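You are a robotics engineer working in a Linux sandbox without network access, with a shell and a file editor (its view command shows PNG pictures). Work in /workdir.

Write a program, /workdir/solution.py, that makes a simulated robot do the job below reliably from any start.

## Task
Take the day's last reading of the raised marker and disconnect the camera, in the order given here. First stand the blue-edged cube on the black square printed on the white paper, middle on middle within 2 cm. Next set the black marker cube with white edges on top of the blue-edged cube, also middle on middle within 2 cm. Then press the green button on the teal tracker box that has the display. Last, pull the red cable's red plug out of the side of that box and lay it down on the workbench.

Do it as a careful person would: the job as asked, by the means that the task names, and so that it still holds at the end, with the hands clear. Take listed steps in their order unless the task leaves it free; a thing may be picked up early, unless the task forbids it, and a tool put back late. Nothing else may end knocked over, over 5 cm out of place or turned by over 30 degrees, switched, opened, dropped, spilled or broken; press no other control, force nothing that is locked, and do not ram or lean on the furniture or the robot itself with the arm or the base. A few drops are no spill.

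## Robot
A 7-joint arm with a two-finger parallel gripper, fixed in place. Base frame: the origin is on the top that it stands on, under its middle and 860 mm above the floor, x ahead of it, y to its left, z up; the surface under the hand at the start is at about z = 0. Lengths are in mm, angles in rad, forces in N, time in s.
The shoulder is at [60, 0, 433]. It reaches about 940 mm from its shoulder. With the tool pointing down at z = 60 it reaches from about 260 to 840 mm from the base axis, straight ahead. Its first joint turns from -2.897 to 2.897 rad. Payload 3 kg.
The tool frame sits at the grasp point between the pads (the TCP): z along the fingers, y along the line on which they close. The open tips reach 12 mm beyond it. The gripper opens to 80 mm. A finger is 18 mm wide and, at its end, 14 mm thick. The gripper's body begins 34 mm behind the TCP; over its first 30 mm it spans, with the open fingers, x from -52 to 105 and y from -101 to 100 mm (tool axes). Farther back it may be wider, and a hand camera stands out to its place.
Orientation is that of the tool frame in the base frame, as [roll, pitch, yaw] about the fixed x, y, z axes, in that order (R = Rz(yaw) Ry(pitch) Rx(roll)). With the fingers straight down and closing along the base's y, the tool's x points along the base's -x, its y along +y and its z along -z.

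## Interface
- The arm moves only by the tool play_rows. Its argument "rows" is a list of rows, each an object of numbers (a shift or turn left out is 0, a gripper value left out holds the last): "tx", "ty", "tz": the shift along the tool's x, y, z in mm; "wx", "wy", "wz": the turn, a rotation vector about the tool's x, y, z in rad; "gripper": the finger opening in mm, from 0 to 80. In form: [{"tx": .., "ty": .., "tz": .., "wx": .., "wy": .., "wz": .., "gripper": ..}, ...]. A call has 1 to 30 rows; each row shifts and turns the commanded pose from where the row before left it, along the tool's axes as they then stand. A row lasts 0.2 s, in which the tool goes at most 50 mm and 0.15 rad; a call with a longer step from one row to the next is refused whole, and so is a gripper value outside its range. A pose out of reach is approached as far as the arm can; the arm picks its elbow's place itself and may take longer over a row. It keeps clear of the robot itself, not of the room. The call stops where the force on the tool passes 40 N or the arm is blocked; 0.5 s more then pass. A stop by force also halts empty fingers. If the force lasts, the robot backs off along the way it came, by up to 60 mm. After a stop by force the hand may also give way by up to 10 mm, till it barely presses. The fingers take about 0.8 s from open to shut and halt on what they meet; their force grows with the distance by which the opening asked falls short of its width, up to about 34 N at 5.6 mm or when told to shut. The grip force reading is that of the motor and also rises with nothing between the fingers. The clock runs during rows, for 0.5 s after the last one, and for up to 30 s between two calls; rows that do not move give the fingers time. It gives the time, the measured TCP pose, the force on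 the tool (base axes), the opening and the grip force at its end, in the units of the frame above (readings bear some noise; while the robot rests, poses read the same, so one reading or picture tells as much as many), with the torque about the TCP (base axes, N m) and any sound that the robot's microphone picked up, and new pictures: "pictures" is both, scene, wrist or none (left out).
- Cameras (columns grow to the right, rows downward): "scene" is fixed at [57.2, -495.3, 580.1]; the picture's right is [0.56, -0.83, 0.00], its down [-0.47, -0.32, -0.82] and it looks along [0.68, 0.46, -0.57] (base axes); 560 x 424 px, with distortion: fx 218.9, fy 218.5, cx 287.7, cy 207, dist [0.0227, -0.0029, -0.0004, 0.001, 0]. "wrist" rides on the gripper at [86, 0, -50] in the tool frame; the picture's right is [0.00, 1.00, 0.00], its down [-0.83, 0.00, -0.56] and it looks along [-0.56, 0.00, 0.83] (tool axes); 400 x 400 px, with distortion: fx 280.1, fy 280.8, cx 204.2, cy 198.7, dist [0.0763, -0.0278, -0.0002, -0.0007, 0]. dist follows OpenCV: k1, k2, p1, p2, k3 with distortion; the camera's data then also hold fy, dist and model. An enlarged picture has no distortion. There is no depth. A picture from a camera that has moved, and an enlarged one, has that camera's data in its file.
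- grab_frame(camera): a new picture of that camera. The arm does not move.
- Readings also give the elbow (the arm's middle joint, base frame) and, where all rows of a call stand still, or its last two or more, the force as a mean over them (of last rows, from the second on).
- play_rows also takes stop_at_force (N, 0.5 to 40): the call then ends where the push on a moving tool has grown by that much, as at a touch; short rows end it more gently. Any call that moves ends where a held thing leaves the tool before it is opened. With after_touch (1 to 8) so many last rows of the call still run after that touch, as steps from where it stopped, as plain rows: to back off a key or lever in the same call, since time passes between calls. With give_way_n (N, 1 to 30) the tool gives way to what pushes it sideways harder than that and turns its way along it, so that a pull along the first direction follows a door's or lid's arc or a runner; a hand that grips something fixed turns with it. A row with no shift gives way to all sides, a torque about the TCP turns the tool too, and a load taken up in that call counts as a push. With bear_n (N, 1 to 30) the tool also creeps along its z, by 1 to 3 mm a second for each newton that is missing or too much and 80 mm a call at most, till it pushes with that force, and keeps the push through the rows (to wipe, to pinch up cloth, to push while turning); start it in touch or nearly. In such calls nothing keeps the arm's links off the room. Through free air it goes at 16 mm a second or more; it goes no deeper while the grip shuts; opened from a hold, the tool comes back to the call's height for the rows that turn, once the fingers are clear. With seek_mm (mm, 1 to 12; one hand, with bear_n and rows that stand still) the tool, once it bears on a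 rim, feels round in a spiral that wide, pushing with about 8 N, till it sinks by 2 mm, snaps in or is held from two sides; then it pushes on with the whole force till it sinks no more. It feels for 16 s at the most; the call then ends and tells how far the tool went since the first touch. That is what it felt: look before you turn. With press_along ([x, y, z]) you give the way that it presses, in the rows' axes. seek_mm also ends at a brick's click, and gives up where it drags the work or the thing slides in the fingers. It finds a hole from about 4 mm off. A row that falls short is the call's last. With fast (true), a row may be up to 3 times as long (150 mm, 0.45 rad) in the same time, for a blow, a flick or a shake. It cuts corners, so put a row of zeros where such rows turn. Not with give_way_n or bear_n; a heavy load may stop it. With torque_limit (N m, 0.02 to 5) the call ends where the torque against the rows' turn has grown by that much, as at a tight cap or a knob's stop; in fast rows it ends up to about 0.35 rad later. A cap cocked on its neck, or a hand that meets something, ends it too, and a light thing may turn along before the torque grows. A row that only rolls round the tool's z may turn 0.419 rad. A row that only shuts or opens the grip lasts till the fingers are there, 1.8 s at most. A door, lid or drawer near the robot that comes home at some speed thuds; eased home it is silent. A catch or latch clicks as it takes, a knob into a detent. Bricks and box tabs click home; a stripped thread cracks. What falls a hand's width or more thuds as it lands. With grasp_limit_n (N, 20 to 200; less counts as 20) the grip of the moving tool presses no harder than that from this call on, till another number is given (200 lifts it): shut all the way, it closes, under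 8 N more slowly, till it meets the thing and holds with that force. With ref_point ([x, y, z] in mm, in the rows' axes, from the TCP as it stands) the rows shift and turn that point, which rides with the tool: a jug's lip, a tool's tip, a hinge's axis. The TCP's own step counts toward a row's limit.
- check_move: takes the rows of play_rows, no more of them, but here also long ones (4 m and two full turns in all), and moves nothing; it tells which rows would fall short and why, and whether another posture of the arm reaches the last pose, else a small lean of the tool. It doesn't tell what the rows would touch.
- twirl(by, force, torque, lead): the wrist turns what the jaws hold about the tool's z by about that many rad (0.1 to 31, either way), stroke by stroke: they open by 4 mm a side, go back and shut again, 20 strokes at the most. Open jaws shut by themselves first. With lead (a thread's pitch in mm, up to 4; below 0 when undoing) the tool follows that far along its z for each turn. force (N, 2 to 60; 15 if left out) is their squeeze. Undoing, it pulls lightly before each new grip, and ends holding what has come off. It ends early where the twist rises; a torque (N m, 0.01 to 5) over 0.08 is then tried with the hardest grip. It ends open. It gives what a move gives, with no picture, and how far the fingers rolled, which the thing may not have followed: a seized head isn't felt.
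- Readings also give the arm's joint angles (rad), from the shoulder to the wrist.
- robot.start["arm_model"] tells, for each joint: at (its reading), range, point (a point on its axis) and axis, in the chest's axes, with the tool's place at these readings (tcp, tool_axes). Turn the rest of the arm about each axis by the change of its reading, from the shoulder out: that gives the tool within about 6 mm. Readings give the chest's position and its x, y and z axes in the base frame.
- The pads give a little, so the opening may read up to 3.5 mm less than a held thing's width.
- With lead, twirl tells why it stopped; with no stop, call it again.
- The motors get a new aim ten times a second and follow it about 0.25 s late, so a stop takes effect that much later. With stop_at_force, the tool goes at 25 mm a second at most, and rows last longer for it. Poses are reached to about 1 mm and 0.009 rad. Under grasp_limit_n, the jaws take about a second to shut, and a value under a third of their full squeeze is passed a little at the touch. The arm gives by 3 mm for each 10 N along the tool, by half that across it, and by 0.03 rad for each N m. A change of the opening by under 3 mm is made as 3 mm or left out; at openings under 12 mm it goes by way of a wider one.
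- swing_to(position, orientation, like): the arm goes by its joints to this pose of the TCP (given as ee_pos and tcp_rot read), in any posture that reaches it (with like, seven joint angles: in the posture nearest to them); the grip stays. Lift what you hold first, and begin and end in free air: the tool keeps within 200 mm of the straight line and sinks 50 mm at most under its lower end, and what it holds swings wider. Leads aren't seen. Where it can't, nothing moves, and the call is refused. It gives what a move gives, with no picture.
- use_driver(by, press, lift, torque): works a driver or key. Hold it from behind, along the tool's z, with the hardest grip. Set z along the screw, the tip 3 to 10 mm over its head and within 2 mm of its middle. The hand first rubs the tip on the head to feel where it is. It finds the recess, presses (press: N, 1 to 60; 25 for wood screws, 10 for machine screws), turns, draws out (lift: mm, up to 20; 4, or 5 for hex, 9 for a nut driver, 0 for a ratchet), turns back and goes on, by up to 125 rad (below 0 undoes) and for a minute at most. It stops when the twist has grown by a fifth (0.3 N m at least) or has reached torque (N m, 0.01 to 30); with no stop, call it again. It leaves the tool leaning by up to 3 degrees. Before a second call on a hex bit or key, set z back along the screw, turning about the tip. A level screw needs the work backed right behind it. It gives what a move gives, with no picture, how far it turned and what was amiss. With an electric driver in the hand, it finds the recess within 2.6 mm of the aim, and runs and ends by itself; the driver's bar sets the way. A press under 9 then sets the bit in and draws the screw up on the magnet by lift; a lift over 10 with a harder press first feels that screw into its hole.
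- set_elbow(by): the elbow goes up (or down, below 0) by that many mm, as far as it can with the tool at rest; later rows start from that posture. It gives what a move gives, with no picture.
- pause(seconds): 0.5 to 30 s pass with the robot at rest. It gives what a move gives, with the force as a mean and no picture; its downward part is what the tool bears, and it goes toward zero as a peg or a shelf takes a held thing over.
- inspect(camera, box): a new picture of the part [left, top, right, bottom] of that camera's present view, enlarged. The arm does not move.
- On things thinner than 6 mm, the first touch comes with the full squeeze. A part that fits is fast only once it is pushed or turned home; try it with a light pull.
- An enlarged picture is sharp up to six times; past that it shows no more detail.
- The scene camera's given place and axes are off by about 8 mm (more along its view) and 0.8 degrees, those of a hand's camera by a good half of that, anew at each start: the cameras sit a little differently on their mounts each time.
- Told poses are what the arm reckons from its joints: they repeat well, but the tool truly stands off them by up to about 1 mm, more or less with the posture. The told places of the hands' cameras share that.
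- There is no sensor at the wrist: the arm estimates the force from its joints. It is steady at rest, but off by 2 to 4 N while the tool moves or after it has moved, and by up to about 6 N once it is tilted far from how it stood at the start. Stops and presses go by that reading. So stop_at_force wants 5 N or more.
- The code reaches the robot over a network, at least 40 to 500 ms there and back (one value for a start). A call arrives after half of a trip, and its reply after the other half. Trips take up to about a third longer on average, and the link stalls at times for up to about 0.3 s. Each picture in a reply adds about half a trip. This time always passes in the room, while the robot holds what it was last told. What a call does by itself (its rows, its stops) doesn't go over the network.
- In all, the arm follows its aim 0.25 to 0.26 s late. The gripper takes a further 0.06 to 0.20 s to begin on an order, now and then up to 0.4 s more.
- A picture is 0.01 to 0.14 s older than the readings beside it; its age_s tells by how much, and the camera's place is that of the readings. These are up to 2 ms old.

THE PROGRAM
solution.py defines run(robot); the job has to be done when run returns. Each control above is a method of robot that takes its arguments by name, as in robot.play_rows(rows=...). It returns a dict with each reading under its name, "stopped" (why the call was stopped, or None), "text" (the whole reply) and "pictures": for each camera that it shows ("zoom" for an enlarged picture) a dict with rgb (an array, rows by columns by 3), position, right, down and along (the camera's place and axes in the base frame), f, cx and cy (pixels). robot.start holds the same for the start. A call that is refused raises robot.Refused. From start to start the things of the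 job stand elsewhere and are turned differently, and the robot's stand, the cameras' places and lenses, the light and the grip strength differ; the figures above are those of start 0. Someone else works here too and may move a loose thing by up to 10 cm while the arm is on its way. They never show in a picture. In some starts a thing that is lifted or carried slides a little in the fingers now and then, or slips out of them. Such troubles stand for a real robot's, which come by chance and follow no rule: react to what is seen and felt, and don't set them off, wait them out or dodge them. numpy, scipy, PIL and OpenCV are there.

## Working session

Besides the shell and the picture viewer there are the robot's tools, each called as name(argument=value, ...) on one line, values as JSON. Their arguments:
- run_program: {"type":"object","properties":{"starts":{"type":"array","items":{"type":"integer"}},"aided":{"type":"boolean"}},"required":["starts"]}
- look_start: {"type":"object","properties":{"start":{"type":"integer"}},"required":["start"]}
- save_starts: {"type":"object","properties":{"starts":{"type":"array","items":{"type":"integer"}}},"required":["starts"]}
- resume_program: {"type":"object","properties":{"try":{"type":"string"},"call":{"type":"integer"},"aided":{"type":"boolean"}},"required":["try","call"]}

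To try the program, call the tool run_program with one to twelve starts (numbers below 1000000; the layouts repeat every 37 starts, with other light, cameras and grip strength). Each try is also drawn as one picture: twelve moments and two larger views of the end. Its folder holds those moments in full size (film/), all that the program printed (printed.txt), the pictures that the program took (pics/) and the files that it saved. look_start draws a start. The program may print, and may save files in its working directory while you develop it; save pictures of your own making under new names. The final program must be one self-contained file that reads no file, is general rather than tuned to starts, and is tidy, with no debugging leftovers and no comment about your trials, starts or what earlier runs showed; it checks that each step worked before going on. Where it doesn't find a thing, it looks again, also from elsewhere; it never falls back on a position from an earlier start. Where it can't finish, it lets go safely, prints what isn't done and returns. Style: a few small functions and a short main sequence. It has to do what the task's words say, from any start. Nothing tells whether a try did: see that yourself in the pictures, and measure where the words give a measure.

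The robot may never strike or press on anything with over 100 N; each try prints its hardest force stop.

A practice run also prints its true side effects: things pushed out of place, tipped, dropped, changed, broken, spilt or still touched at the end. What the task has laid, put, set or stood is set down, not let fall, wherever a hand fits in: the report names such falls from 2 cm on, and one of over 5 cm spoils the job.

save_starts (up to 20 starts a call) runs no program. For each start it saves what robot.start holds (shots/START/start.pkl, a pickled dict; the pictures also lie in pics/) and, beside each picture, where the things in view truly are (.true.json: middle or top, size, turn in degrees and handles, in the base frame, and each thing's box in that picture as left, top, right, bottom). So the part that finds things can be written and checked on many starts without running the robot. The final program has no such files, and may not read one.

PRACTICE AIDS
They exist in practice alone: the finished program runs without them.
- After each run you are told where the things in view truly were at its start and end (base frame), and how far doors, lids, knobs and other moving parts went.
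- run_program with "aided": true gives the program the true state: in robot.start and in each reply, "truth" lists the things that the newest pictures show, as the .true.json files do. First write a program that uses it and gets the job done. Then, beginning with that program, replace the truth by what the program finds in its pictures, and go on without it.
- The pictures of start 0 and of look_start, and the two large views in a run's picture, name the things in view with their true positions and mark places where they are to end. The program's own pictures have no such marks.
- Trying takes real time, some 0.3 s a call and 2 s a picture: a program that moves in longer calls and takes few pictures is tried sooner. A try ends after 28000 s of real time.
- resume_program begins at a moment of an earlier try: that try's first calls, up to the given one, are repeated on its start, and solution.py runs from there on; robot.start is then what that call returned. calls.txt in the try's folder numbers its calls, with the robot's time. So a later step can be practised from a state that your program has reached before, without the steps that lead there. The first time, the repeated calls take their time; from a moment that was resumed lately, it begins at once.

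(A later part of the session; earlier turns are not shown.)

run_program(starts=[1,2,3,6,9,12,13,15,26,28,35,31])

```text
start 1: the program ran to its end; ended at 137 s after 117 calls; force stops 0; side effects: none; picture: runs/015_start1/film.png
truly, at the start (base frame, mm): test cube middle [287.0, -191.0, 20.0], turned -114.0 degrees; printed target top [742.0, -182.0, 0.0], turned -45.0 degrees; marker cube middle [279.0, -337.0, 25.0], turned -66.0 degrees; capture button middle [351.0, 337.0, 76.0], slid to -0.0 (shut 0.0, open 3.0); camera plug middle [441.0, 287.0, 30.0], turned 45.0 degrees; focus ring middle [671.0, 224.0, 273.0], turned to 60.0 degrees (shut 0.0, open 120.0); lens cover middle [676.0, 170.0, 292.0], turned to 170.0 degrees (shut 0.0, open 170.0); clear button middle [382.0, 306.0, 76.0], slid to -0.0 (shut 0.0, open 3.0); mode dial middle [312.0, 375.0, 84.0], turned to 0.0 degrees (shut 0.0, open 60.0); test cube middle [318.0, 177.0, 20.0], turned -33.0 degrees; tracker power switch middle [277.0, 410.0, 81.0], turned to 7.0 degrees (shut -7.0, open 7.0); test cube middle [212.0, 99.0, 30.0], turned -20.0 degrees
truly, at the end (base frame, mm): test cube middle [743.0, -182.0, 20.0], turned 45.0 degrees; printed target top [742.0, -182.0, 0.0], turned -45.0 degrees; marker cube middle [741.0, -181.0, 65.0], turned -136.0 degrees; capture button middle [351.0, 337.0, 76.0], slid to -0.0 (shut 0.0, open 3.0); camera plug middle [448.0, 247.0, 11.0], turned 50.0 degrees; clear button middle [382.0, 306.0, 76.0], slid to -0.0 (shut 0.0, open 3.0); mode dial middle [312.0, 375.0, 84.0], turned to 0.0 degrees (shut 0.0, open 60.0); test cube middle [318.0, 177.0, 20.0], turned -33.0 degrees; focus ring middle [671.0, 224.0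, 273.0], turned to 60.0 degrees (shut 0.0, open 120.0); test cube middle [212.0, 99.0, 30.0], turned -20.0 degrees; calibration board middle [110.0, 216.0, 9.0], turned -41.0 degrees; camera cable middle [775.0, 131.0, 60.0]
truly, parts that move: capture button slides from 0 (shut) to 3 (open) mm: -0 at the start, -0 to -0 on the way, -0 at the end; focus ring turns from 0 (shut) to 120 (open) degrees: 60 at the start, 60 to 60 on the way, 60 at the end; lens cover turns from 0 (shut) to 170 (open) degrees: 170 at the start, 170 to 170 on the way, 170 at the end; clear button slides from 0 (shut) to 3 (open) mm: -0 at the start, -0 to -0 on the way, -0 at the end; mode dial turns from 0 (shut) to 60 (open) degrees: 0 at the start, 0 to 0 on the way, 0 at the end; tracker power switch turns from -7 (shut) to 7 (open) degrees: 7 at the start, 7 to 7 on the way, 7 at the end
pics 45 cpu 6 {'post': (10, 107), 'box': (12, 105), 'stand': (42, 37)} | #94 heard click; #107 heard pop

start 2: the program ran to its end; ended at 154 s after 116 calls; force stops 0; side effects: none; picture: runs/015_start2/film.png
truly, at the start (base frame, mm): test cube middle [580.0, -314.0, 20.0], turned 122.0 degrees; printed target top [777.0, -217.0, 0.0], turned -45.0 degrees; marker cube middle [389.0, -393.0, 25.0], turned 13.0 degrees; capture button middle [386.0, 301.0, 76.0], slid to -0.0 (shut 0.0, open 3.0); camera plug middle [477.0, 252.0, 30.0], turned 45.0 degrees; mode dial middle [347.0, 339.0, 84.0], turned to 0.0 degrees (shut 0.0, open 60.0); clear button middle [417.0, 270.0, 76.0], slid to -0.0 (shut 0.0, open 3.0); tracker power switch middle [312.0, 375.0, 81.0], turned to 7.0 degrees (shut -7.0, open 7.0); square peg middle [276.0, 226.0, 30.0], turned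 -40.0 degrees; square peg middle [230.0, 272.0, 30.0], turned -45.0 degrees; square peg middle [191.0, 311.0, 30.0], turned -50.0 degrees; focus ring middle [707.0, 189.0, 273.0], turned to 60.0 degrees (shut 0.0, open 120.0); lens cover middle [712.0, 135.0, 292.0], turned to 170.0 degrees (shut 0.0, open 170.0); tracker plug middle [264.0, 547.0, 99.0], turned -45.0 degrees; peg block middle [139.0, 200.0, 17.0], turned -45.0 degrees; calibration board middle [259.0, 66.0, 9.0], turned -41.0 degrees
truly, at the end (base frame, mm): test cube middle [780.0, -220.0, 20.0], turned 44.0 degrees; printed target top [777.0, -217.0, 0.0], turned -45.0 degrees; marker cube middle [780.0, -218.0, 65.0], turned 133.0 degrees; capture button middle [386.0, 301.0, 76.0], slid to -0.0 (shut 0.0, open 3.0); camera plug middle [484.0, 211.0, 11.0], turned 51.0 degrees; clear button middle [417.0, 270.0, 76.0], slid to -0.0 (shut 0.0, open 3.0); mode dial middle [347.0, 339.0, 84.0], turned to 0.0 degrees (shut 0.0, open 60.0); square peg middle [276.0, 226.0, 30.0], turned -40.0 degrees; test cube middle [468.0, 27.0, 20.0], turned -33.0 degrees; focus ring middle [707.0, 189.0, 273.0], turned to 60.0 degrees (shut 0.0, open 120.0); square peg middle [230.0, 272.0, 30.0], turned -45.0 degrees; lens cover middle [712.0, 135.0, 292.0], turned to 170.0 degrees (shut 0.0, open 170.0); calibration board middle [259.0, 66.0, 9.0], turned -41.0 degrees; square peg middle [191.0, 311.0, 30.0], turned -50.0 degrees; test cube middle [362.0, -51.0, 30.0], turned -20.0 degrees; peg block middle [139.0, 200.0, 17.0], turned -45.0 degrees
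truly, parts that move: capture button slides from 0 (shut) to 3 (open) mm: -0 at the start, -0 to -0 on the way, -0 at the end; mode dial turns from 0 (shut) to 60 (open) degrees: 0 at the start, 0 to 0 on the way, 0 at the end; clear button slides from 0 (shut) to 3 (open) mm: -0 at the start, -0 to -0 on the way, -0 at the end; tracker power switch turns from -7 (shut) to 7 (open) degrees: 7 at the start, 7 to 7 on the way, 7 at the end; focus ring turns from 0 (shut) to 120 (open) degrees: 60 at the start, 60 to 60 on the way, 60 at the end; lens cover turns from 0 (shut) to 170 (open) degrees: 170 at the start, 170 to 170 on the way, 170 at the end
pics 44 cpu 7 {'post': (11, 110), 'box': (13, 104), 'stand': (134, 11)} | #93 heard click; #106 heard pop

start 3: the program ran to its end; ended at 173 s after 116 calls; force stops 0; side effects: none; picture: runs/015_start3/film.png
truly, at the start (base frame, mm): test cube middle [476.0, 193.0, 20.0], turned -162.0 degrees; printed target top [196.0, -246.0, 0.0], turned 180.0 degrees; marker cube middle [250.0, 239.0, 25.0], turned 27.0 degrees; capture button middle [840.0, -336.0, 76.0], slid to -0.0 (shut 0.0, open 3.0); camera plug middle [740.0, -365.0, 30.0], turned -90.0 degrees; lens cover middle [491.0, -448.0, 292.0], turned to 170.0 degrees (shut 0.0, open 170.0); focus ring middle [533.0, -483.0, 273.0], turned to 60.0 degrees (shut 0.0, open 120.0); camera cable middle [407.0, -480.0, 63.0]; paper sheet middle [271.0, -250.0, 0.0], its own corners [[415.0, -147.0, 0.0], [135.0, -137.0, 1.0], [128.0, -353.0, 0.0], [407.0, -362.0, 1.0]], 100% lying open
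truly, at the end (base frame, mm): test cube middle [195.0, -249.0, 20.0], turned -173.0 degrees; marker cube middle [194.0, -250.0, 65.0], turned 7.0 degrees; capture button middle [840.0, -336.0, 76.0], slid to -0.0 (shut 0.0, open 3.0); camera plug middle [709.0, -345.0, 11.0], turned -85.0 degrees; clear button middle [796.0, -336.0, 76.0], slid to -0.0 (shut 0.0, open 3.0); mode dial middle [894.0, -336.0, 84.0], turned to 0.0 degrees (shut 0.0, open 60.0); focus ring middle [533.0, -483.0, 273.0], turned to 60.0 degrees (shut 0.0, open 120.0); tracker power switch middle [944.0, -336.0, 81.0], turned to 7.0 degrees (shut -7.0, open 7.0); test cube middle [715.0, -121.0, 20.0], turned -168.0 degrees; lens cover middle [491.0, -448.0, 292.0], turned to 170.0 degrees (shut 0.0, open 170.0); test cube middle [735.0, 9.0, 30.0], turned -155.0 degrees; square peg middle [993.0, -126.0, 30.0], turned -175.0 degrees; camera cable middle [394.0, -490.0, 61.0]; tracker plug middle [1100.0, -424.0, 99.0], turned 180.0 degrees; calibration board middle [890.0, -1.0, 9.0], turned -176.0 degrees
truly, parts that move: capture button slides from 0 (shut) to 3 (open) mm: -0 at the start, -0 to -0 on the way, -0 at the end; lens cover turns from 0 (shut) to 170 (open) degrees: 170 at the start, 170 to 170 on the way, 170 at the end; focus ring turns from 0 (shut) to 120 (open) degrees: 60 at the start, 60 to 60 on the way, 60 at the end; clear button slides from 0 (shut) to 3 (open) mm: -0 at the start, -0 to -0 on the way, -0 at the end; mode dial turns from 0 (shut) to 60 (open) degrees: 0 at the start, 0 to 0 on the way, 0 at the end; tracker power switch turns from -7 (shut) to 7 (open) degrees: 7 at the start, 7 to 7 on the way, 7 at the end
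pics 44 cpu 6 {'post': (10, 106), 'box': (11, 93), 'stand': (19, 67)} | #93 heard click; #106 heard pop

start 6: the program ran to its end; ended at 191 s after 121 calls; force stops 0; side effects: none; picture: runs/015_start6/film.png
truly, at the start (base frame, mm): test cube middle [405.0, 40.0, 20.0], turned 101.0 degrees; printed target top [96.0, -346.0, 0.0], turned 180.0 degrees; marker cube middle [329.0, 135.0, 25.0], turned 39.0 degrees; capture button middle [740.0, -436.0, 76.0], slid to -0.0 (shut 0.0, open 3.0); camera plug middle [640.0, -465.0, 30.0], turned -90.0 degrees; test cube middle [635.0, -123.0, 30.0], turned -155.0 degrees; test cube middle [615.0, -253.0, 20.0], turned -168.0 degrees
truly, at the end (base frame, mm): test cube middle [97.0, -348.0, 20.0], turned -3.0 degrees; marker cube middle [96.0, -347.0, 65.0], turned -92.0 degrees; capture button middle [740.0, -436.0, 76.0], slid to -0.0 (shut 0.0, open 3.0); camera plug middle [607.0, -441.0, 11.0], turned -84.0 degrees; clear button middle [696.0, -436.0, 76.0], slid to -0.0 (shut 0.0, open 3.0); mode dial middle [794.0, -436.0, 84.0], turned to 0.0 degrees (shut 0.0, open 60.0); focus ring middle [433.0, -583.0, 273.0], turned to 60.0 degrees (shut 0.0, open 120.0); tracker power switch middle [844.0, -436.0, 81.0], turned to 7.0 degrees (shut -7.0, open 7.0); test cube middle [615.0, -253.0, 20.0], turned -168.0 degrees; lens cover middle [391.0, -548.0, 292.0], turned to 170.0 degrees (shut 0.0, open 170.0); square peg middle [893.0, -258.0, 30.0], turned -175.0 degrees; test cube middle [635.0, -123.0, 30.0], turned -155.0 degrees; tracker cord middle [956.0, -489.0, 20.0]; camera cable middle [294.0, -590.0, 61.0]; tracker plug middle [1000.0, -524.0, 99.0], turned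 180.0 degrees; calibration board middle [790.0, -133.0, 9.0], turned -176.0 degrees
truly, parts that move: capture button slides from 0 (shut) to 3 (open) mm: -0 at the start, -0 to -0 on the way, -0 at the end; lens cover turns from 0 (shut) to 170 (open) degrees: 170 at the start, 170 to 170 on the way, 170 at the end; focus ring turns from 0 (shut) to 120 (open) degrees: 60 at the start, 60 to 60 on the way, 60 at the end; clear button slides from 0 (shut) to 3 (open) mm: -0 at the start, -0 to -0 on the way, -0 at the end; mode dial turns from 0 (shut) to 60 (open) degrees: 0 at the start, 0 to 0 on the way, 0 at the end; tracker power switch turns from -7 (shut) to 7 (open) degrees: 7 at the start, 7 to 7 on the way, 7 at the end
pics 49 cpu 7 {'post': (11, 111), 'box': (12, 109), 'stand': (85, 72)} | #98 heard click; #111 heard pop

start 9: the program ran to its end; ended at 134 s after 117 calls; force stops 0; side effects: none; picture: runs/015_start9/film.png
truly, at the start (base frame, mm): test cube middle [334.0, -78.0, 20.0], turned 134.0 degrees; printed target top [742.0, -182.0, 0.0], turned -45.0 degrees; marker cube middle [288.0, -271.0, 25.0], turned -137.0 degrees; camera plug middle [442.0, 287.0, 30.0], turned 45.0 degrees; paper sheet middle [692.0, -127.0, 0.0], its own corners [[518.0, -98.0, 0.0], [708.0, -302.0, 1.0], [866.0, -155.0, 0.0], [675.0, 49.0, 1.0]], 100% lying open
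truly, at the end (base frame, mm): test cube middle [742.0, -183.0, 20.0], turned -141.0 degrees; printed target top [743.0, -183.0, 0.0], turned -45.0 degrees; marker cube middle [742.0, -182.0, 65.0], turned -141.0 degrees; capture button middle [351.0, 337.0, 76.0], slid to -0.0 (shut 0.0, open 3.0); camera plug middle [446.0, 247.0, 11.0], turned 50.0 degrees; clear button middle [382.0, 305.0, 76.0], slid to -0.0 (shut 0.0, open 3.0); mode dial middle [312.0, 375.0, 84.0], turned to 0.0 degrees (shut 0.0, open 60.0); test cube middle [322.0, 173.0, 20.0], turned -33.0 degrees; tracker power switch middle [277.0, 410.0, 81.0], turned to 7.0 degrees (shut -7.0, open 7.0); focus ring middle [671.0, 224.0, 273.0], turned to 60.0 degrees (shut 0.0, open 120.0); lens cover middle [676.0, 170.0, 292.0], turned to 170.0 degrees (shut 0.0, open 170.0); test cube middle [216.0, 95.0, 30.0], turned -20.0 degrees; square peg middle [129.0, 373.0, 30.0], turned -40.0 degrees; calibration board middle [113.0, 212.0, 9.0], turned -41.0 degrees; tracker cord middle [235.0, 527.0, 20.0]; tracker plug middle [229.0, 582.0, 99.0], turned -45.0 degrees
truly, parts that move: capture button slides from 0 (shut) to 3 (open) mm: -0 at the start, -0 to -0 on the way, -0 at the end; mode dial turns from 0 (shut) to 60 (open) degrees: 0 at the start, 0 to 0 on the way, 0 at the end; tracker power switch turns from -7 (shut) to 7 (open) degrees: 7 at the start, 7 to 7 on the way, 7 at the end; outlet switch turns from -7 (shut) to 7 (open) degrees: 7 at the start, 7 to 7 on the way, 7 at the end; clear button slides from 0 (shut) to 3 (open) mm: -0 at the start, -0 to -0 on the way, -0 at the end; focus ring turns from 0 (shut) to 120 (open) degrees: 60 at the start, 60 to 60 on the way, 60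 at the end; lens cover turns from 0 (shut) to 170 (open) degrees: 170 at the start, 170 to 170 on the way, 170 at the end
pics 45 cpu 5 {'post': (11, 107), 'box': (13, 105), 'stand': (84, 66)} | #94 heard click; #107 heard pop

start 12: the program ran to its end; ended at 147 s after 114 calls; force stops 0; side effects: none; picture: runs/015_start12/film.png
truly, at the start (base frame, mm): test cube middle [337.0, -52.0, 20.0], turned 125.0 degrees; printed target top [742.0, -182.0, 0.0], turned -45.0 degrees; marker cube middle [416.0, -409.0, 25.0], turned -118.0 degrees; capture button middle [351.0, 337.0, 76.0], slid to -0.0 (shut 0.0, open 3.0); camera plug middle [442.0, 287.0, 30.0], turned 45.0 degrees; focus ring middle [671.0, 224.0, 273.0], turned to 60.0 degrees (shut 0.0, open 120.0); clear button middle [382.0, 305.0, 76.0], slid to -0.0 (shut 0.0, open 3.0); mode dial middle [312.0, 375.0, 84.0], turned to 0.0 degrees (shut 0.0, open 60.0); lens cover middle [676.0, 170.0, 292.0], turned to 170.0 degrees (shut 0.0, open 170.0); tracker power switch middle [277.0, 410.0, 81.0], turned to 7.0 degrees (shut -7.0, open 7.0); square peg middle [194.0, 308.0, 30.0], turned -40.0 degrees; test cube middle [387.0, 107.0, 20.0], turned -33.0 degrees; tracker cord middle [235.0, 527.0, 20.0]; square peg middle [149.0, 353.0, 30.0], turned -46.0 degrees
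truly, at the end (base frame, mm): test cube middle [742.0, -182.0, 20.0], turned 88.0 degrees; printed target top [746.0, -181.0, 0.0], turned -45.0 degrees; marker cube middle [745.0, -182.0, 65.0], turned -91.0 degrees; capture button middle [351.0, 337.0, 76.0], slid to -0.0 (shut 0.0, open 3.0); camera plug middle [446.0, 244.0, 11.0], turned 50.0 degrees; clear button middle [382.0, 305.0, 76.0], slid to -0.0 (shut 0.0, open 3.0); mode dial middle [312.0, 375.0, 84.0], turned to 0.0 degrees (shut 0.0, open 60.0); test cube middle [387.0, 107.0, 20.0], turned -33.0 degrees; tracker power switch middle [277.0, 410.0, 81.0], turned to 7.0 degrees (shut -7.0, open 7.0); focus ring middle [671.0, 224.0, 273.0], turned to 60.0 degrees (shut 0.0, open 120.0); square peg middle [194.0, 308.0, 30.0], turned -40.0 degrees; lens cover middle [676.0, 170.0, 292.0], turned to 170.0 degrees (shut 0.0, open 170.0); test cube middle [281.0, 30.0, 30.0], turned -20.0 degrees; calibration board middle [179.0, 146.0, 9.0], turned -41.0 degrees; square peg middle [149.0, 353.0, 30.0], turned -46.0 degrees; tracker cord middle [235.0, 527.0, 20.0]
truly, parts that move: capture button slides from 0 (shut) to 3 (open) mm: -0 at the start, -0 to -0 on the way, -0 at the end; focus ring turns from 0 (shut) to 120 (open) degrees: 60 at the start, 60 to 60 on the way, 60 at the end; clear button slides from 0 (shut) to 3 (open) mm: -0 at the start, -0 to -0 on the way, -0 at the end; mode dial turns from 0 (shut) to 60 (open) degrees: 0 at the start, 0 to 0 on the way, 0 at the end; lens cover turns from 0 (shut) to 170 (open) degrees: 170 at the start, 170 to 170 on the way, 170 at the end; tracker power switch turns from -7 (shut) to 7 (open) degrees: 7 at the start, 7 to 7 on the way,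 7 at the end
pics 42 cpu 6 {'post': (11, 104), 'box': (12, 103), 'stand': (94, 34)} | #91 heard click; #104 heard pop

start 13: the program ran to its end; ended at 141 s after 119 calls; force stops 0; side effects: none; picture: runs/015_start13/film.png
truly, at the start (base frame, mm): test cube middle [461.0, 109.0, 20.0], turned 22.0 degrees; printed target top [146.0, -296.0, 0.0], turned 180.0 degrees; marker cube middle [368.0, 86.0, 25.0], turned 175.0 degrees; capture button middle [790.0, -386.0, 76.0], slid to -0.0 (shut 0.0, open 3.0); camera plug middle [690.0, -415.0, 30.0], turned -90.0 degrees; lens cover middle [441.0, -498.0, 292.0], turned to 170.0 degrees (shut 0.0, open 170.0); focus ring middle [483.0, -533.0, 273.0], turned to 60.0 degrees (shut 0.0, open 120.0); test cube middle [665.0, -189.0, 20.0], turned -168.0 degrees; test cube middle [685.0, -59.0, 30.0], turned -155.0 degrees; paper sheet middle [221.0, -300.0, 0.0], its own corners [[365.0, -197.0, 0.0], [85.0, -187.0, 1.0], [78.0, -403.0, 0.0], [357.0, -412.0, 1.0]], 100% lying open
truly, at the end (base frame, mm): test cube middle [147.0, -300.0, 20.0], turned -3.0 degrees; printed target top [146.0, -296.0, 0.0], turned 180.0 degrees; marker cube middle [148.0, -300.0, 65.0], turned 87.0 degrees; capture button middle [790.0, -386.0, 76.0], slid to -0.0 (shut 0.0, open 3.0); camera plug middle [663.0, -395.0, 11.0], turned -86.0 degrees; clear button middle [746.0, -386.0, 76.0], slid to -0.0 (shut 0.0, open 3.0); mode dial middle [844.0, -386.0, 84.0], turned to 0.0 degrees (shut 0.0, open 60.0); test cube middle [665.0, -189.0, 20.0], turned -168.0 degrees; test cube middle [685.0, -59.0, 30.0], turned -155.0 degrees; square peg middle [943.0, -194.0, 30.0], turned -175.0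 degrees; camera cable middle [346.0, -539.0, 61.0]; tracker cord middle [1006.0, -439.0, 20.0]; calibration board middle [840.0, -69.0, 9.0], turned -176.0 degrees; tracker plug middle [1050.0, -474.0, 99.0], turned 180.0 degrees; square peg middle [1006.0, -194.0, 30.0], turned 179.0 degrees
truly, parts that move: capture button slides from 0 (shut) to 3 (open) mm: -0 at the start, -0 to -0 on the way, -0 at the end; lens cover turns from 0 (shut) to 170 (open) degrees: 170 at the start, 170 to 170 on the way, 170 at the end; focus ring turns from 0 (shut) to 120 (open) degrees: 60 at the start, 60 to 60 on the way, 60 at the end; mode dial turns from 0 (shut) to 60 (open) degrees: 0 at the start, 0 to 0 on the way, 0 at the end; clear button slides from 0 (shut) to 3 (open) mm: -0 at the start, -0 to -0 on the way, -0 at the end; tracker power switch turns from -7 (shut) to 7 (open) degrees: 7 at the start, 7 to 7 on the way, 7 at the end
pics 47 cpu 7 {'post': (10, 109), 'box': (11, 107), 'stand': (58, 49)} | #96 heard click; #109 heard pop

start 15: the program ran to its end; ended at 168 s after 119 calls; force stops 0; side effects: none; picture: runs/015_start15/film.png
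truly, at the start (base frame, mm): test cube middle [335.0, 257.0, 20.0], turned 5.0 degrees; printed target top [313.0, -247.0, 0.0], turned -135.0 degrees; marker cube middle [228.0, 255.0, 25.0], turned 155.0 degrees; capture button middle [832.0, 144.0, 76.0], slid to -0.0 (shut 0.0, open 3.0); camera plug middle [782.0, 53.0, 30.0], turned -45.0 degrees; test cube middle [582.0, 217.0, 20.0], turned -123.0 degrees; test cube middle [504.0, 323.0, 30.0], turned -110.0 degrees; clear button middle [800.0, 113.0, 76.0], slid to -0.0 (shut 0.0, open 3.0); calibration board middle [621.0, 426.0, 9.0], turned -131.0 degrees; lens cover middle [665.0, -181.0, 292.0], turned to 170.0 degrees (shut 0.0, open 170.0); focus ring middle [719.0, -176.0, 273.0], turned to 60.0 degrees (shut 0.0, open 120.0); mode dial middle [870.0, 183.0, 84.0], turned to 0.0 degrees (shut 0.0, open 60.0)
truly, at the end (base frame, mm): test cube middle [314.0, -247.0, 20.0], turned -48.0 degrees; printed target top [313.0, -247.0, 0.0], turned -135.0 degrees; marker cube middle [314.0, -247.0, 65.0], turned 43.0 degrees; capture button middle [832.0, 144.0, 76.0], slid to -0.0 (shut 0.0, open 3.0); camera plug middle [742.0, 47.0, 11.0], turned -39.0 degrees; clear button middle [800.0, 113.0, 76.0], slid to -0.0 (shut 0.0, open 3.0); mode dial middle [870.0, 183.0, 84.0], turned to 0.0 degrees (shut 0.0, open 60.0); focus ring middle [719.0, -176.0, 273.0], turned to 60.0 degrees (shut 0.0, open 120.0); tracker power switch middle [905.0, 218.0, 81.0], turned to 7.0 degrees (shut -7.0, open 7.0); lens cover middle [665.0, -181.0, 292.0], turned to 170.0 degrees (shut 0.0, open 170.0); test cube middle [582.0, 217.0, 20.0], turned -123.0 degrees; tracker cord middle [1022.0, 260.0, 20.0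]; camera cable middle [625.0, -280.0, 61.0]; tracker plug middle [1077.0, 266.0, 99.0], turned -135.0 degrees; square peg middle [782.0, 410.0, 30.0], turned -130.0 degrees; test cube middle [504.0, 323.0, 30.0], turned -110.0 degrees
truly, parts that move: capture button slides from 0 (shut) to 3 (open) mm: -0 at the start, -0 to -0 on the way, -0 at the end; clear button slides from 0 (shut) to 3 (open) mm: -0 at the start, -0 to -0 on the way, -0 at the end; lens cover turns from 0 (shut) to 170 (open) degrees: 170 at the start, 170 to 170 on the way, 170 at the end; focus ring turns from 0 (shut) to 120 (open) degrees: 60 at the start, 60 to 60 on the way, 60 at the end; mode dial turns from 0 (shut) to 60 (open) degrees: 0 at the start, 0 to 0 on the way, 0 at the end; tracker power switch turns from -7 (shut) to 7 (open) degrees: 7 at the start, 7 to 7 on the way, 7 at the end
pics 47 cpu 7 {'post': (10, 109), 'box': (11, 108), 'stand': (17, 68)} | #96 heard click; #109 heard pop

start 26: the program ran to its end; ended at 186 s after 153 calls; force stops 0; side effects: none; picture: runs/015_start26/film.png
truly, at the start (base frame, mm): test cube middle [419.0, 113.0, 20.0], turned 54.0 degrees; printed target top [147.0, -296.0, 0.0], turned 180.0 degrees; marker cube middle [199.0, 108.0, 25.0], turned 131.0 degrees; capture button middle [790.0, -386.0, 76.0], slid to -0.0 (shut 0.0, open 3.0); camera plug middle [691.0, -415.0, 30.0], turned -90.0 degrees; test cube middle [685.0, -14.0, 30.0], turned -155.0 degrees; test cube middle [665.0, -144.0, 20.0], turned -168.0 degrees
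truly, at the end (base frame, mm): test cube middle [146.0, -297.0, 20.0], turned -32.0 degrees; marker cube middle [146.0, -297.0, 65.0], turned -16.0 degrees; capture button middle [790.0, -386.0, 76.0], slid to -0.0 (shut 0.0, open 3.0); camera plug middle [657.0, -390.0, 11.0], turned -84.0 degrees; clear button middle [746.0, -386.0, 76.0], slid to -0.0 (shut 0.0, open 3.0); focus ring middle [484.0, -533.0, 273.0], turned to 60.0 degrees (shut 0.0, open 120.0); tracker power switch middle [894.0, -386.0, 81.0], turned to 7.0 degrees (shut -7.0, open 7.0); lens cover middle [442.0, -498.0, 292.0], turned to 170.0 degrees (shut 0.0, open 170.0); test cube middle [665.0, -144.0, 20.0], turned -168.0 degrees; camera cable middle [344.0, -540.0, 61.0]; tracker cord middle [1006.0, -439.0, 20.0]; test cube middle [685.0, -14.0, 30.0], turned -155.0 degrees; tracker plug middle [1050.0, -473.0, 99.0], turned 180.0 degrees; calibration board middle [840.0, -24.0, 9.0], turned -176.0 degrees
truly, parts that move: capture button slides from 0 (shut) to 3 (open) mm: -0 at the start, -0 to -0 on the way, -0 at the end; lens cover turns from 0 (shut) to 170 (open) degrees: 170 at the start, 170 to 170 on the way, 170 at the end; focus ring turns from 0 (shut) to 120 (open) degrees: 60 at the start, 60 to 60 on the way, 60 at the end; clear button slides from 0 (shut) to 3 (open) mm: -0 at the start, -0 to -0 on the way, -0 at the end; mode dial turns from 0 (shut) to 60 (open) degrees: 0 at the start, 0 to 0 on the way, 0 at the end; tracker power switch turns from -7 (shut) to 7 (open) degrees: 7 at the start, 7 to 7 on the way, 7 at the end
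pics 61 cpu 9 {'post': (12, 143), 'box': (12, 141), 'stand': (17, 103)} | #130 heard click; #143 heard pop

start 28: the program ran to its end; ended at 168 s after 119 calls; force stops 0; side effects: none; picture: runs/015_start28/film.png
truly, at the start (base frame, mm): test cube middle [530.0, -10.0, 20.0], turned 81.0 degrees; printed target top [753.0, 396.0, 0.0], turned 0.0 degrees; marker cube middle [654.0, 7.0, 25.0], turned 137.0 degrees; camera plug middle [209.0, 515.0, 30.0], turned 90.0 degrees; test cube middle [332.0, 220.0, 30.0], turned 25.0 degrees
truly, at the end (base frame, mm): test cube middle [753.0, 396.0, 20.0], turned -3.0 degrees; printed target top [753.0, 400.0, 0.0], turned 1.0 degrees; marker cube middle [750.0, 394.0, 65.0], turned 116.0 degrees; capture button middle [110.0, 486.0, 76.0], slid to -0.0 (shut 0.0, open 3.0); camera plug middle [243.0, 492.0, 11.0], turned 96.0 degrees; clear button middle [154.0, 486.0, 76.0], slid to -0.0 (shut 0.0, open 3.0); test cube middle [352.0, 350.0, 20.0], turned 12.0 degrees; square peg middle [74.0, 355.0, 30.0], turned 5.0 degrees; focus ring middle [416.0, 633.0, 273.0], turned to 60.0 degrees (shut 0.0, open 120.0); lens cover middle [458.0, 598.0, 292.0], turned to 170.0 degrees (shut 0.0, open 170.0); calibration board middle [177.0, 230.0, 9.0], turned 4.0 degrees; test cube middle [332.0, 220.0, 30.0], turned 25.0 degrees; camera cable middle [556.0, 640.0, 61.0]
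truly, parts that move: capture button slides from 0 (shut) to 3 (open) mm: -0 at the start, -0 to -0 on the way, -0 at the end; lens cover turns from 0 (shut) to 170 (open) degrees: 170 at the start, 170 to 170 on the way, 170 at the end; focus ring turns from 0 (shut) to 120 (open) degrees: 60 at the start, 60 to 60 on the way, 60 at the end; mode dial turns from 0 (shut) to 60 (open) degrees: 0 at the start, 0 to 0 on the way, 0 at the end; clear button slides from 0 (shut) to 3 (open) mm: -0 at the start, -0 to -0 on the way, -0 at the end; tracker power switch turns from -7 (shut) to 7 (open) degrees: 7 at the start, 7 to 7 on the way, 7 at the end
pics 46 cpu 7 {'post': (10, 109), 'box': (11, 108), 'stand': (143, 114)} | #96 heard click; #109 heard pop

start 35: the program ran to its end; ended at 144 s after 126 calls; force stops 0; side effects: none; picture: runs/015_start35/film.png
truly, at the start (base frame, mm): test cube middle [239.0, 519.0, 20.0], turned 118.0 degrees; printed target top [313.0, -35.0, 0.0], turned -135.0 degrees; marker cube middle [37.0, 323.0, 25.0], turned 117.0 degrees; capture button middle [831.0, 357.0, 76.0], slid to -0.0 (shut 0.0, open 3.0); camera plug middle [782.0, 266.0, 30.0], turned -45.0 degrees; lens cover middle [665.0, 31.0, 292.0], turned to 170.0 degrees (shut 0.0, open 170.0); focus ring middle [719.0, 36.0, 273.0], turned to 60.0 degrees (shut 0.0, open 120.0); camera cable middle [627.0, -51.0, 63.0]; paper sheet middle [368.0, 15.0, 0.0], its own corners [[397.0, 190.0, 0.0], [193.0, -1.0, 1.0], [340.0, -159.0, 0.0], [544.0, 32.0, 1.0]], 100% lying open
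truly, at the end (base frame, mm): test cube middle [313.0, -35.0, 20.0], turned 148.0 degrees; printed target top [313.0, -35.0, 0.0], turned -135.0 degrees; marker cube middle [313.0, -34.0, 65.0], turned -32.0 degrees; capture button middle [831.0, 357.0, 76.0], slid to -0.0 (shut 0.0, open 3.0); camera plug middle [739.0, 260.0, 11.0], turned -40.0 degrees; clear button middle [800.0, 325.0, 76.0], slid to -0.0 (shut 0.0, open 3.0); mode dial middle [869.0, 395.0, 84.0], turned to 0.0 degrees (shut 0.0, open 60.0); focus ring middle [719.0, 36.0, 273.0], turned to 60.0 degrees (shut 0.0, open 120.0); tracker power switch middle [905.0, 430.0, 81.0], turned to 7.0 degrees (shut -7.0, open 7.0); lens cover middle [665.0, 31.0, 292.0], turned to 170.0 degrees (shut 0.0, open 170.0); test cube middle [511.0, 500.0, 20.0], turned -123.0 degrees; camera cable middle [625.0, -67.0, 60.0]; tracker cord middle [1021.0, 472.0, 20.0]; tracker plug middle [1077.0, 479.0, 99.0], turned -135.0 degrees; square peg middle [711.0, 693.0, 30.0], turned -130.0 degrees
truly, parts that move: capture button slides from 0 (shut) to 3 (open) mm: -0 at the start, -0 to -0 on the way, -0 at the end; lens cover turns from 0 (shut) to 170 (open) degrees: 170 at the start, 170 to 170 on the way, 170 at the end; focus ring turns from 0 (shut) to 120 (open) degrees: 60 at the start, 60 to 60 on the way, 60 at the end; mode dial turns from 0 (shut) to 60 (open) degrees: 0 at the start, 0 to 0 on the way, 0 at the end; tracker power switch turns from -7 (shut) to 7 (open) degrees: 7 at the start, 7 to 7 on the way, 7 at the end; clear button slides from 0 (shut) to 3 (open) mm: -0 at the start, -0 to -0 on the way, -0 at the end
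pics 51 cpu 7 {'post': (0, 95), 'box': (10, 114), 'stand': (13, 70)} | #103 heard click; #116 heard pop

start 31: the program ran to its end; ended at 170 s after 118 calls; force stops 0; side effects: none; picture: runs/015_start31/film.png
truly, at the start (base frame, mm): test cube middle [453.0, 2.0, 20.0], turned -162.0 degrees; printed target top [196.0, -246.0, 0.0], turned 180.0 degrees; marker cube middle [254.0, 91.0, 25.0], turned -36.0 degrees; capture button middle [840.0, -336.0, 76.0], slid to -0.0 (shut 0.0, open 3.0); camera plug middle [740.0, -365.0, 30.0], turned -90.0 degrees
truly, at the end (base frame, mm): test cube middle [195.0, -247.0, 21.0], turned 88.0 degrees; marker cube middle [196.0, -248.0, 66.0], turned -2.0 degrees; capture button middle [840.0, -336.0, 76.0], slid to -0.0 (shut 0.0, open 3.0); camera plug middle [709.0, -342.0, 11.0], turned -85.0 degrees; clear button middle [796.0, -336.0, 76.0], slid to -0.0 (shut 0.0, open 3.0); mode dial middle [894.0, -336.0, 84.0], turned to 0.0 degrees (shut 0.0, open 60.0); test cube middle [715.0, -152.0, 20.0], turned -168.0 degrees; focus ring middle [533.0, -483.0, 273.0], turned to 60.0 degrees (shut 0.0, open 120.0); tracker power switch middle [944.0, -336.0, 81.0], turned to 7.0 degrees (shut -7.0, open 7.0); lens cover middle [491.0, -448.0, 292.0], turned to 170.0 degrees (shut 0.0, open 170.0); test cube middle [735.0, -22.0, 30.0], turned -155.0 degrees; square peg middle [993.0, -157.0, 30.0], turned -175.0 degrees; camera cable middle [394.0, -490.0, 61.0]; calibration board middle [890.0, -32.0, 9.0], turned -176.0 degrees; tracker cord middle [1056.0, -389.0, 20.0]; tracker plug middle [1100.0, -424.0, 99.0], turned 180.0 degrees
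truly, parts that move: capture button slides from 0 (shut) to 3 (open) mm: -0 at the start, -0 to -0 on the way, -0 at the end; lens cover turns from 0 (shut) to 170 (open) degrees: 170 at the start, 170 to 170 on the way, 170 at the end; focus ring turns from 0 (shut) to 120 (open) degrees: 60 at the start, 60 to 60 on the way, 60 at the end; clear button slides from 0 (shut) to 3 (open) mm: -0 at the start, -0 to -0 on the way, -0 at the end; mode dial turns from 0 (shut) to 60 (open) degrees: 0 at the start, 0 to 0 on the way, 0 at the end; tracker power switch turns from -7 (shut) to 7 (open) degrees: 7 at the start, 7 to 7 on the way, 7 at the end
pics 46 cpu 6 {'post': (11, 108), 'box': (11, 95), 'stand': (32, 48)} | #95 heard click; #108 heard pop
```

```bash
cd /workdir && f(){ cut -c1-190 runs/$1/log.txt | grep -v "grab_frame\|inspect" | awk -v a=$2 -v b=$3 '/^[0-9]/{n=$1} n>=a && n<=b' | sed 's/<move<stack_cubes//' | uniq; }; echo 35; f 015_start35 88 100; echo 26; f 015_start26 58 122
```

```text
35
90 t 94.5 travel<aim_at<locate 19 [338.4, -127.2, 355.7] look 1.83 tilt 0.00 w 73.6 F [0.3, 1.6, -0.2] q [-0.84, -0.75, 0.45, 2.9, 0.37, 0.98, -2.55]  
91 t 95.2 aim_at<locate 1 [338.0, -127.3, 356.0] look 1.83 tilt 0.00 w 73.6 F [0.6, 2.1, -1.0] q [-0.84, -0.75, 0.45, 2.9, 0.37, 0.98, -2.55]  
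      find_tag marker cube [314.7 -32.5  90. ] -32.4
      find_tag marker cube [314.1 -32.3  90. ] -32.5
95 t 99.6 travel<aim_at<locate<press_button 17 [763.0, 335.0, 255.5] look 0.52 tilt 0.20 w 73.6 F [0.3, 1.0, 0.2] q [0.08, 0.9, 0.51, 1.32, -0.49, 0.84, 0.16]  
96 t 100.4 aim_at<locate<press_button 1 [762.5, 335.0, 254.9] look 0.52 tilt 0.20 w 73.6 F [0.3, -0.2, -2.0] q [0.08, 0.9, 0.5, 1.33, -0.5, 0.84, 0.16]  
      find_box [832.4 355.8  77. ] -135.7
      find_box [832.2 356.1  77. ] -135.5
99 t 102.0 grip<press_button 1 [762.5, 335.0, 254.9] look 0.52 tilt 0.20 w 0.0 F [0.3, -0.3, -2.0] q [0.08, 0.9, 0.5, 1.33, -0.5, 0.84, 0.16]  
26
58 t 54.5 aim_at<locate 1 [147.9, -298.2, 234.0] look -1.31 tilt 0.20 w 63.6 F [3.6, -0.6, 1.6] q [-0.78, -0.23, -0.56, 2.87, -0.2, 0.68, 0.17]  
      find_tag blue-edged cube [ 138.7 -279.7   40. ] -4.2
      find_tag blue-edged cube [ 139.  -279.9   40. ] -4.2
61 t 56.1 grip<pick 1 [147.9, -298.2, 233.9] look -1.31 tilt 0.20 w 79.6 F [3.5, -0.6, 1.6] q [-0.78, -0.23, -0.56, 2.87, -0.2, 0.68, 0.17]  
63 t 58.9 travel<aim_at<locate<pick 10 [139.1, -281.8, 233.7] look -1.31 tilt 0.20 w 79.6 F [2.2, -1.4, 2.4] q [-0.81, -0.29, -0.56, 2.92, -0.25, 0.68, 0.19]  
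64 t 59.7 aim_at<locate<pick 1 [139.1, -281.9, 233.6] look -1.30 tilt 0.20 w 79.6 F [2.2, -1.2, 2.3] q [-0.81, -0.29, -0.56, 2.92, -0.25, 0.69, 0.18]  
      find_tag blue-edged cube [ 138.7 -279.8   40. ] -4.2
      find_tag blue-edged cube [ 139. -280.   40.] -4.2
68 t 66.6 travel<pick 28 [138.8, -279.0, 94.6] look 1.49 tilt 0.24 w 79.6 F [1.2, -0.4, 2.8] q [-0.62, 0.42, -0.48, 2.76, 1.0, 0.39, -3.57]  
      find_tag blue-edged cube [ 138.9 -279.7   40. ] -4.2
      find_tag blue-edged cube [ 139.2 -279.4   40. ] -4.1
71 t 70.2 line<pick 13 [138.7, -279.9, 31.0] look 1.50 tilt 0.24 w 79.6 F [2.8, -1.2, 2.7] q [-1.09, 0.62, -0.03, 2.64, 1.03, 0.16, -3.66]  
      find_held (array([ 1.6,  0.2, 11.3]), array([-0.24,  0.01, -0.97]))
73 t 72.3 grip<pick 1 [138.5, -280.0, 31.1] look 1.50 tilt 0.24 w 39.6 F [2.0, 0.1, 1.9] q [-1.07, 0.62, -0.04, 2.64, 1.02, 0.17, -3.64]  
75 t 75.4 travel<carry<carry_to 12 [148.8, -290.7, 114.1] look 1.02 tilt 0.24 w 39.6 F [1.2, -1.6, 1.5] q [-0.98, 0.29, -0.2, 2.79, 0.9, 0.32, -3.08]  
      find_tag printed square [ 146. -294.    0.] -1.7
      find_tag printed square [ 146.1 -293.6    0. ] -1.7
      find_held (array([ 1.7,  0.4, 12.1]), array([-0.24,  0.01, -0.97]))
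79 t 79.4 line<bring_down 14 [146.6, -295.0, 47.7] look 1.03 tilt 0.25 w 39.6 F [1.7, -1.0, 3.0] q [-1.09, 0.56, -0.06, 2.63, 1.13, 0.25, -3.31]  
      find_held (array([ 1.4,  0.8, 11.5]), array([-0.25,  0.02, -0.97]))
81 t 80.9 line<bring_down 3 [146.0, -295.9, 37.4] look 1.02 tilt 0.24 w 39.6 F [1.8, 0.3, 2.5] q [-1.14, 0.6, -0.02, 2.6, 1.2, 0.22, -3.37]  
82 t 82.6 line<let_go 12 [145.9, -295.5, 31.2] look 1.02 tilt 0.25 w 39.6 F [1.0, -0.3, 1.5] q [-1.15, 0.62, -0.01, 2.59, 1.22, 0.22, -3.39]  stopped in row 5: the force on 
83 t 83.6 grip<let_go 1 [145.8, -295.6, 31.1] look 1.02 tilt 0.25 w 63.6 F [1.0, -0.5, 1.5] q [-1.15, 0.62, -0.01, 2.59, 1.22, 0.22, -3.39]  
84 t 85.0 line<rise<let_go 4 [145.7, -295.7, 124.9] look 1.02 tilt 0.24 w 63.6 F [2.3, -0.8, 0.5] q [-0.94, 0.25, -0.27, 2.8, 0.78, 0.36, -3.0]  
86 t 91.4 travel<aim_at<locate 28 [146.4, -298.5, 234.3] look -1.31 tilt 0.20 w 63.6 F [3.0, -0.9, 1.1] q [-1.04, -0.21, -0.27, 2.87, -0.08, 0.68, 0.08]  
87 t 92.2 aim_at<locate 1 [146.6, -298.6, 234.2] look -1.31 tilt 0.20 w 63.6 F [3.0, -0.8, 1.1] q [-1.04, -0.21, -0.27, 2.87, -0.08, 0.68, 0.08]  
      find_tag blue-edged cube [ 145.4 -295.    40. ] -31.1
      find_tag blue-edged cube [ 145.8 -295.2   40. ] -31.0
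90 t 93.8 grip<pick 1 [146.5, -298.6, 234.2] look -1.31 tilt 0.20 w 79.6 F [3.0, -0.8, 1.2] q [-1.04, -0.21, -0.27, 2.87, -0.08, 0.68, 0.08]  
92 t 100.7 travel<aim_at<locate<pick 30 [386.5, 21.9, 215.3] look 2.13 tilt 0.28 w 79.6 F [2.0, -0.1, 1.6] q [0.28, -0.1, -0.28, 2.84, 0.39, 0.59, -2.47]  
93 t 102.9 travel<aim_at<locate<pick 8 [310.3, 88.3, 210.8] look 2.88 tilt 0.40 w 79.6 F [2.6, 0.5, 0.0] q [0.4, -0.16, -0.15, 2.91, 0.25, 0.76, -2.84]  
94 t 103.7 aim_at<locate<pick 1 [310.7, 88.5, 210.8] look 2.88 tilt 0.40 w 79.6 F [2.5, 0.4, -0.1] q [0.4, -0.16, -0.15, 2.91, 0.24, 0.76, -2.84]  
      find_tag marker cube [199.6 108.5  50. ] 41.7
      find_tag marker cube [199.  108.3  50. ] 41.7
98 t 109.0 travel<pick 15 [199.5, 108.6, 105.3] look 3.08 tilt 0.48 w 79.6 F [1.8, 0.4, 2.5] q [0.98, 0.26, -0.28, 2.98, 1.0, 0.48, -3.4]  
      find_tag marker cube [198.2 108.3  50. ] 41.7
      find_tag marker cube [198.2 108.1  50. ] 41.7
101 t 112.8 line<pick 14 [197.9, 108.4, 37.6] look 3.08 tilt 0.48 w 79.6 F [1.3, 0.2, 2.5] q [0.59, 0.6, 0.11, 2.81, 1.23, 0.27, -3.66]  
      find_held (array([ 5.4,  0.5, 11.4]), array([-0.45, -0.01, -0.89]))
103 t 114.6 grip<pick 1 [198.0, 108.5, 37.8] look 3.08 tilt 0.48 w 70.2 F [1.4, 0.3, 2.5] q [0.59, 0.6, 0.11, 2.81, 1.23, 0.28, -3.66]  
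105 t 121.3 travel<carry<carry_to 30 [137.9, -320.1, 161.5] look 0.51 tilt 0.48 w 70.2 F [2.7, -0.4, 0.6] q [-0.32, 0.34, -1.06, 2.7, 1.12, 0.85, -2.91]  
106 t 122.2 travel<carry<carry_to 1 [133.3, -301.8, 161.8] look 0.51 tilt 0.48 w 70.2 F [1.2, -1.1, 0.3] q [-0.27, 0.29, -1.11, 2.76, 1.12, 0.81, -2.92]  
      find_tag blue-edged cube [ 147.7 -295.5   40. ] -31.0
      find_tag blue-edged cube [ 147.2 -294.9   40. ] -30.9
      find_held (array([ 5.1,  1. , 12.8]), array([-0.47,  0.01, -0.89]))
110 t 126.2 line<bring_down 14 [147.3, -296.7, 94.4] look 0.51 tilt 0.48 w 70.2 F [1.3, -1.0, 3.0] q [-0.46, 0.58, -0.81, 2.66, 1.44, 0.9, -3.12]  
      find_held (array([ 5.3,  0.9, 12.1]), array([-0.47,  0.01, -0.88]))
112 t 127.7 line<bring_down 3 [146.5, -296.3, 84.4] look 0.52 tilt 0.48 w 70.2 F [0.4, -1.3, 1.8] q [-0.48, 0.62, -0.78, 2.64, 1.46, 0.91, -3.14]  
113 t 129.4 line<let_go 30 [146.8, -295.8, 78.1] look 0.53 tilt 0.48 w 70.2 F [1.5, -0.4, 2.9] q [-0.5, 0.64, -0.76, 2.63, 1.48, 0.91, -3.16]  stopped in row 5: the force on
114 t 130.4 grip<let_go 1 [146.8, -295.8, 78.1] look 0.53 tilt 0.48 w 80.0 F [1.4, -0.4, 2.3] q [-0.5, 0.64, -0.76, 2.63, 1.48, 0.91, -3.16]  
115 t 131.4 line<rise<let_go 2 [146.9, -296.4, 125.1] look 0.52 tilt 0.48 w 80.0 F [1.3, 0.3, 0.2] q [-0.4, 0.45, -0.9, 2.71, 1.3, 0.86, -3.03]  
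117 t 136.0 travel<aim_at<locate 19 [147.2, -298.3, 244.3] look -1.31 tilt 0.20 w 80.0 F [1.0, -1.7, 1.5] q [-0.98, -0.25, -0.34, 2.87, -0.12, 0.71, 0.11]  
118 t 136.8 aim_at<locate 1 [147.2, -298.5, 244.0] look -1.31 tilt 0.20 w 80.0 F [0.8, -1.8, 1.4] q [-0.98, -0.25, -0.34, 2.87, -0.12, 0.71, 0.1]  
      find_tag marker cube [ 146.1 -296.3   90. ] -15.5
      find_tag marker cube [ 146.4 -296.5   90. ] -15.5
122 t 141.5 travel<aim_at<locate<press_button 17 [730.9, -348.4, 255.5] look -0.52 tilt 0.20 w 80.0 F [-0.1, 1.3, 0.4] q [-0.49, 0.74, 0.01, 1.48, -0.03, 0.72, 0.07]  
```

```bash
cd /workdir && f(){ cut -c1-150 runs/$1/log.txt | awk -v a=$2 -v b=$3 '/^[0-9]/{n=$1} n>=a && n<=b' | sed 's/<move<stack_cubes//' | uniq; }; echo 26; f 015_start26 1 20 | grep find_tag;  f 015_start26 44 56; echo 35; f 015_start35 84 89; ls runs/015_start26/pics | grep png | tr '\n' ' '; ls runs/015_start35/pics | grep png | tr '\n' ' '
```

```text
26
      find_tag marker cube [207.5 116.4  50. ] 40.4
      find_tag blue-edged cube [428.3 119.3  40. ] -36.4
      find_tag printed square [ 150.6 -288.4    0. ] -2.5
      find_tag blue-edged cube [420.8 117.1  40. ] -35.2
      find_tag blue-edged cube [421.1 117.4  40. ] -35.3
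      find_tag blue-edged cube [420.8 117.1  40. ] -35.2
44 t 36.3 grip<pick 1 [418.8, 113.5, 30.2] look -0.62 tilt 0.24 w 39.6 F [1.5, 0.2, 3.6] q [0.09, 0.66, 0.2, 2.52, 0.44, 0.15, 0.43] 
46 t 41.2 travel<carry<carry_to 21 [150.4, -333.0, 100.0] look -1.61 tilt 0.24 w 39.6 F [1.7, -1.1, 2.5] q [-0.88, 0.41, -0.33, 2.65,
47 grab_frame view<see<carry_to {'camera': 'wrist'}
      find_tag printed square [ 146.6 -295.9    0. ] -1.5
48 inspect enlarged<see<carry_to {'camera': 'wrist', 'box': [110, 77, 289, 237]}
      find_tag printed square [ 146.9 -295.9    0. ] -1.5
49 grab_frame view<held<bring_down {'camera': 'wrist'}
      find_held (array([-3.1,  0.2, 11.3]), array([ 0.23,  0.  , -0.97]))
50 t 45.0 line<bring_down 13 [146.0, -294.9, 47.6] look -1.60 tilt 0.24 w 39.6 F [1.8, -1.0, 2.1] q [-1.04, 0.56, -0.09, 2.66, 0.86, 
51 grab_frame view<held<bring_down {'camera': 'wrist'}
      find_held (array([-3. ,  0.6, 11.1]), array([ 0.23,  0.  , -0.97]))
52 t 46.4 line<bring_down 3 [147.0, -295.3, 38.3] look -1.60 tilt 0.23 w 39.6 F [1.7, 0.9, 1.8] q [-1.09, 0.6, -0.04, 2.64, 0.89, 0.1
53 t 48.2 line<let_go 12 [146.7, -296.1, 30.8] look -1.60 tilt 0.23 w 39.6 F [1.1, -1.0, 2.6] q [-1.11, 0.62, -0.02, 2.62, 0.91, 0.15
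54 t 49.2 grip<let_go 1 [146.6, -296.0, 30.6] look -1.60 tilt 0.23 w 63.6 F [1.0, -0.8, 2.1] q [-1.11, 0.62, -0.02, 2.62, 0.91, 0.15,
55 t 50.7 line<rise<let_go 4 [147.2, -295.2, 125.1] look -1.60 tilt 0.23 w 63.6 F [1.9, -1.2, 1.5] q [-0.81, 0.26, -0.38, 2.8, 0.56, 
35
85 t 89.0 travel<aim_at<locate 14 [348.9, -14.3, 240.3] look 0.52 tilt 0.40 w 73.6 F [1.7, 1.6, -1.0] q [-1.16, -0.65, 1.37, 2.8, 0.5
86 t 89.8 aim_at<locate 1 [349.1, -14.4, 240.2] look 0.52 tilt 0.40 w 73.6 F [1.5, 1.4, -0.7] q [-1.16, -0.65, 1.38, 2.8, 0.56, 0.98,
87 grab_frame view<aim_at<locate {'camera': 'wrist'}
88 inspect enlarged<see<locate {'camera': 'wrist', 'box': [54, 14, 354, 289]}
000_scene.png 000_wrist.png 001_scene.png 002_zoom.png 003_zoom.png 004_zoom.png 005_zoom.png 006_zoom.png 007_zoom.png 008_zoom.png 009_zoom.png 010_zoom.png 011_zoom.png 012_zoom.png 013_zoom.png 014_zoom.png 016_zoom.png 020_wrist.png 021_zoom.png 022_zoom.png 027_wrist.png 028_zoom.png 033_wrist.png 034_zoom.png 040_wrist.png 041_zoom.png 044_wrist.png 045_zoom.png 048_wrist.png 053_wrist.png 054_zoom.png 055_wrist.png 057_wrist.png 067_wrist.png 068_zoom.png 074_wrist.png 075_zoom.png 079_wrist.png 080_zoom.png 082_wrist.png 087_wrist.png 088_zoom.png 089_wrist.png 092_wrist.png 102_wrist.png 103_zoom.png 110_wrist.png 111_zoom.png 115_wrist.png 116_zoom.png 118_wrist.png 124_wrist.png 125_zoom.png 126_wrist.png 128_wrist.png 138_wrist.png 139_zoom.png 143_wrist.png 144_zoom.png 157_wrist.png 158_zoom.png 176_wrist.png 177_zoom.png 000_scene.png 000_wrist.png 001_scene.png 002_zoom.png 003_zoom.png 004_zoom.png 005_zoom.png 006_zoom.png 007_zoom.png 008_zoom.png 009_zoom.png 010_zoom.png 011_zoom.png 012_zoom.png 013_zoom.png 014_zoom.png 019_wrist.png 020_zoom.png 021_zoom.png 026_wrist.png 027_zoom.png 032_wrist.png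 033_zoom.png 039_wrist.png 040_zoom.png 043_wrist.png 044_zoom.png 047_wrist.png 052_wrist.png 053_zoom.png 054_wrist.png 056_wrist.png 066_wrist.png 067_zoom.png 073_wrist.png 074_zoom.png 077_wrist.png 078_zoom.png 081_wrist.png 086_wrist.png 087_zoom.png 088_wrist.png 090_wrist.png 100_wrist.png 101_zoom.png 106_wrist.png 107_zoom.png 112_wrist.png 113_zoom.png 126_wrist.png 127_zoom.png 146_wrist.png 147_zoom.png 
```

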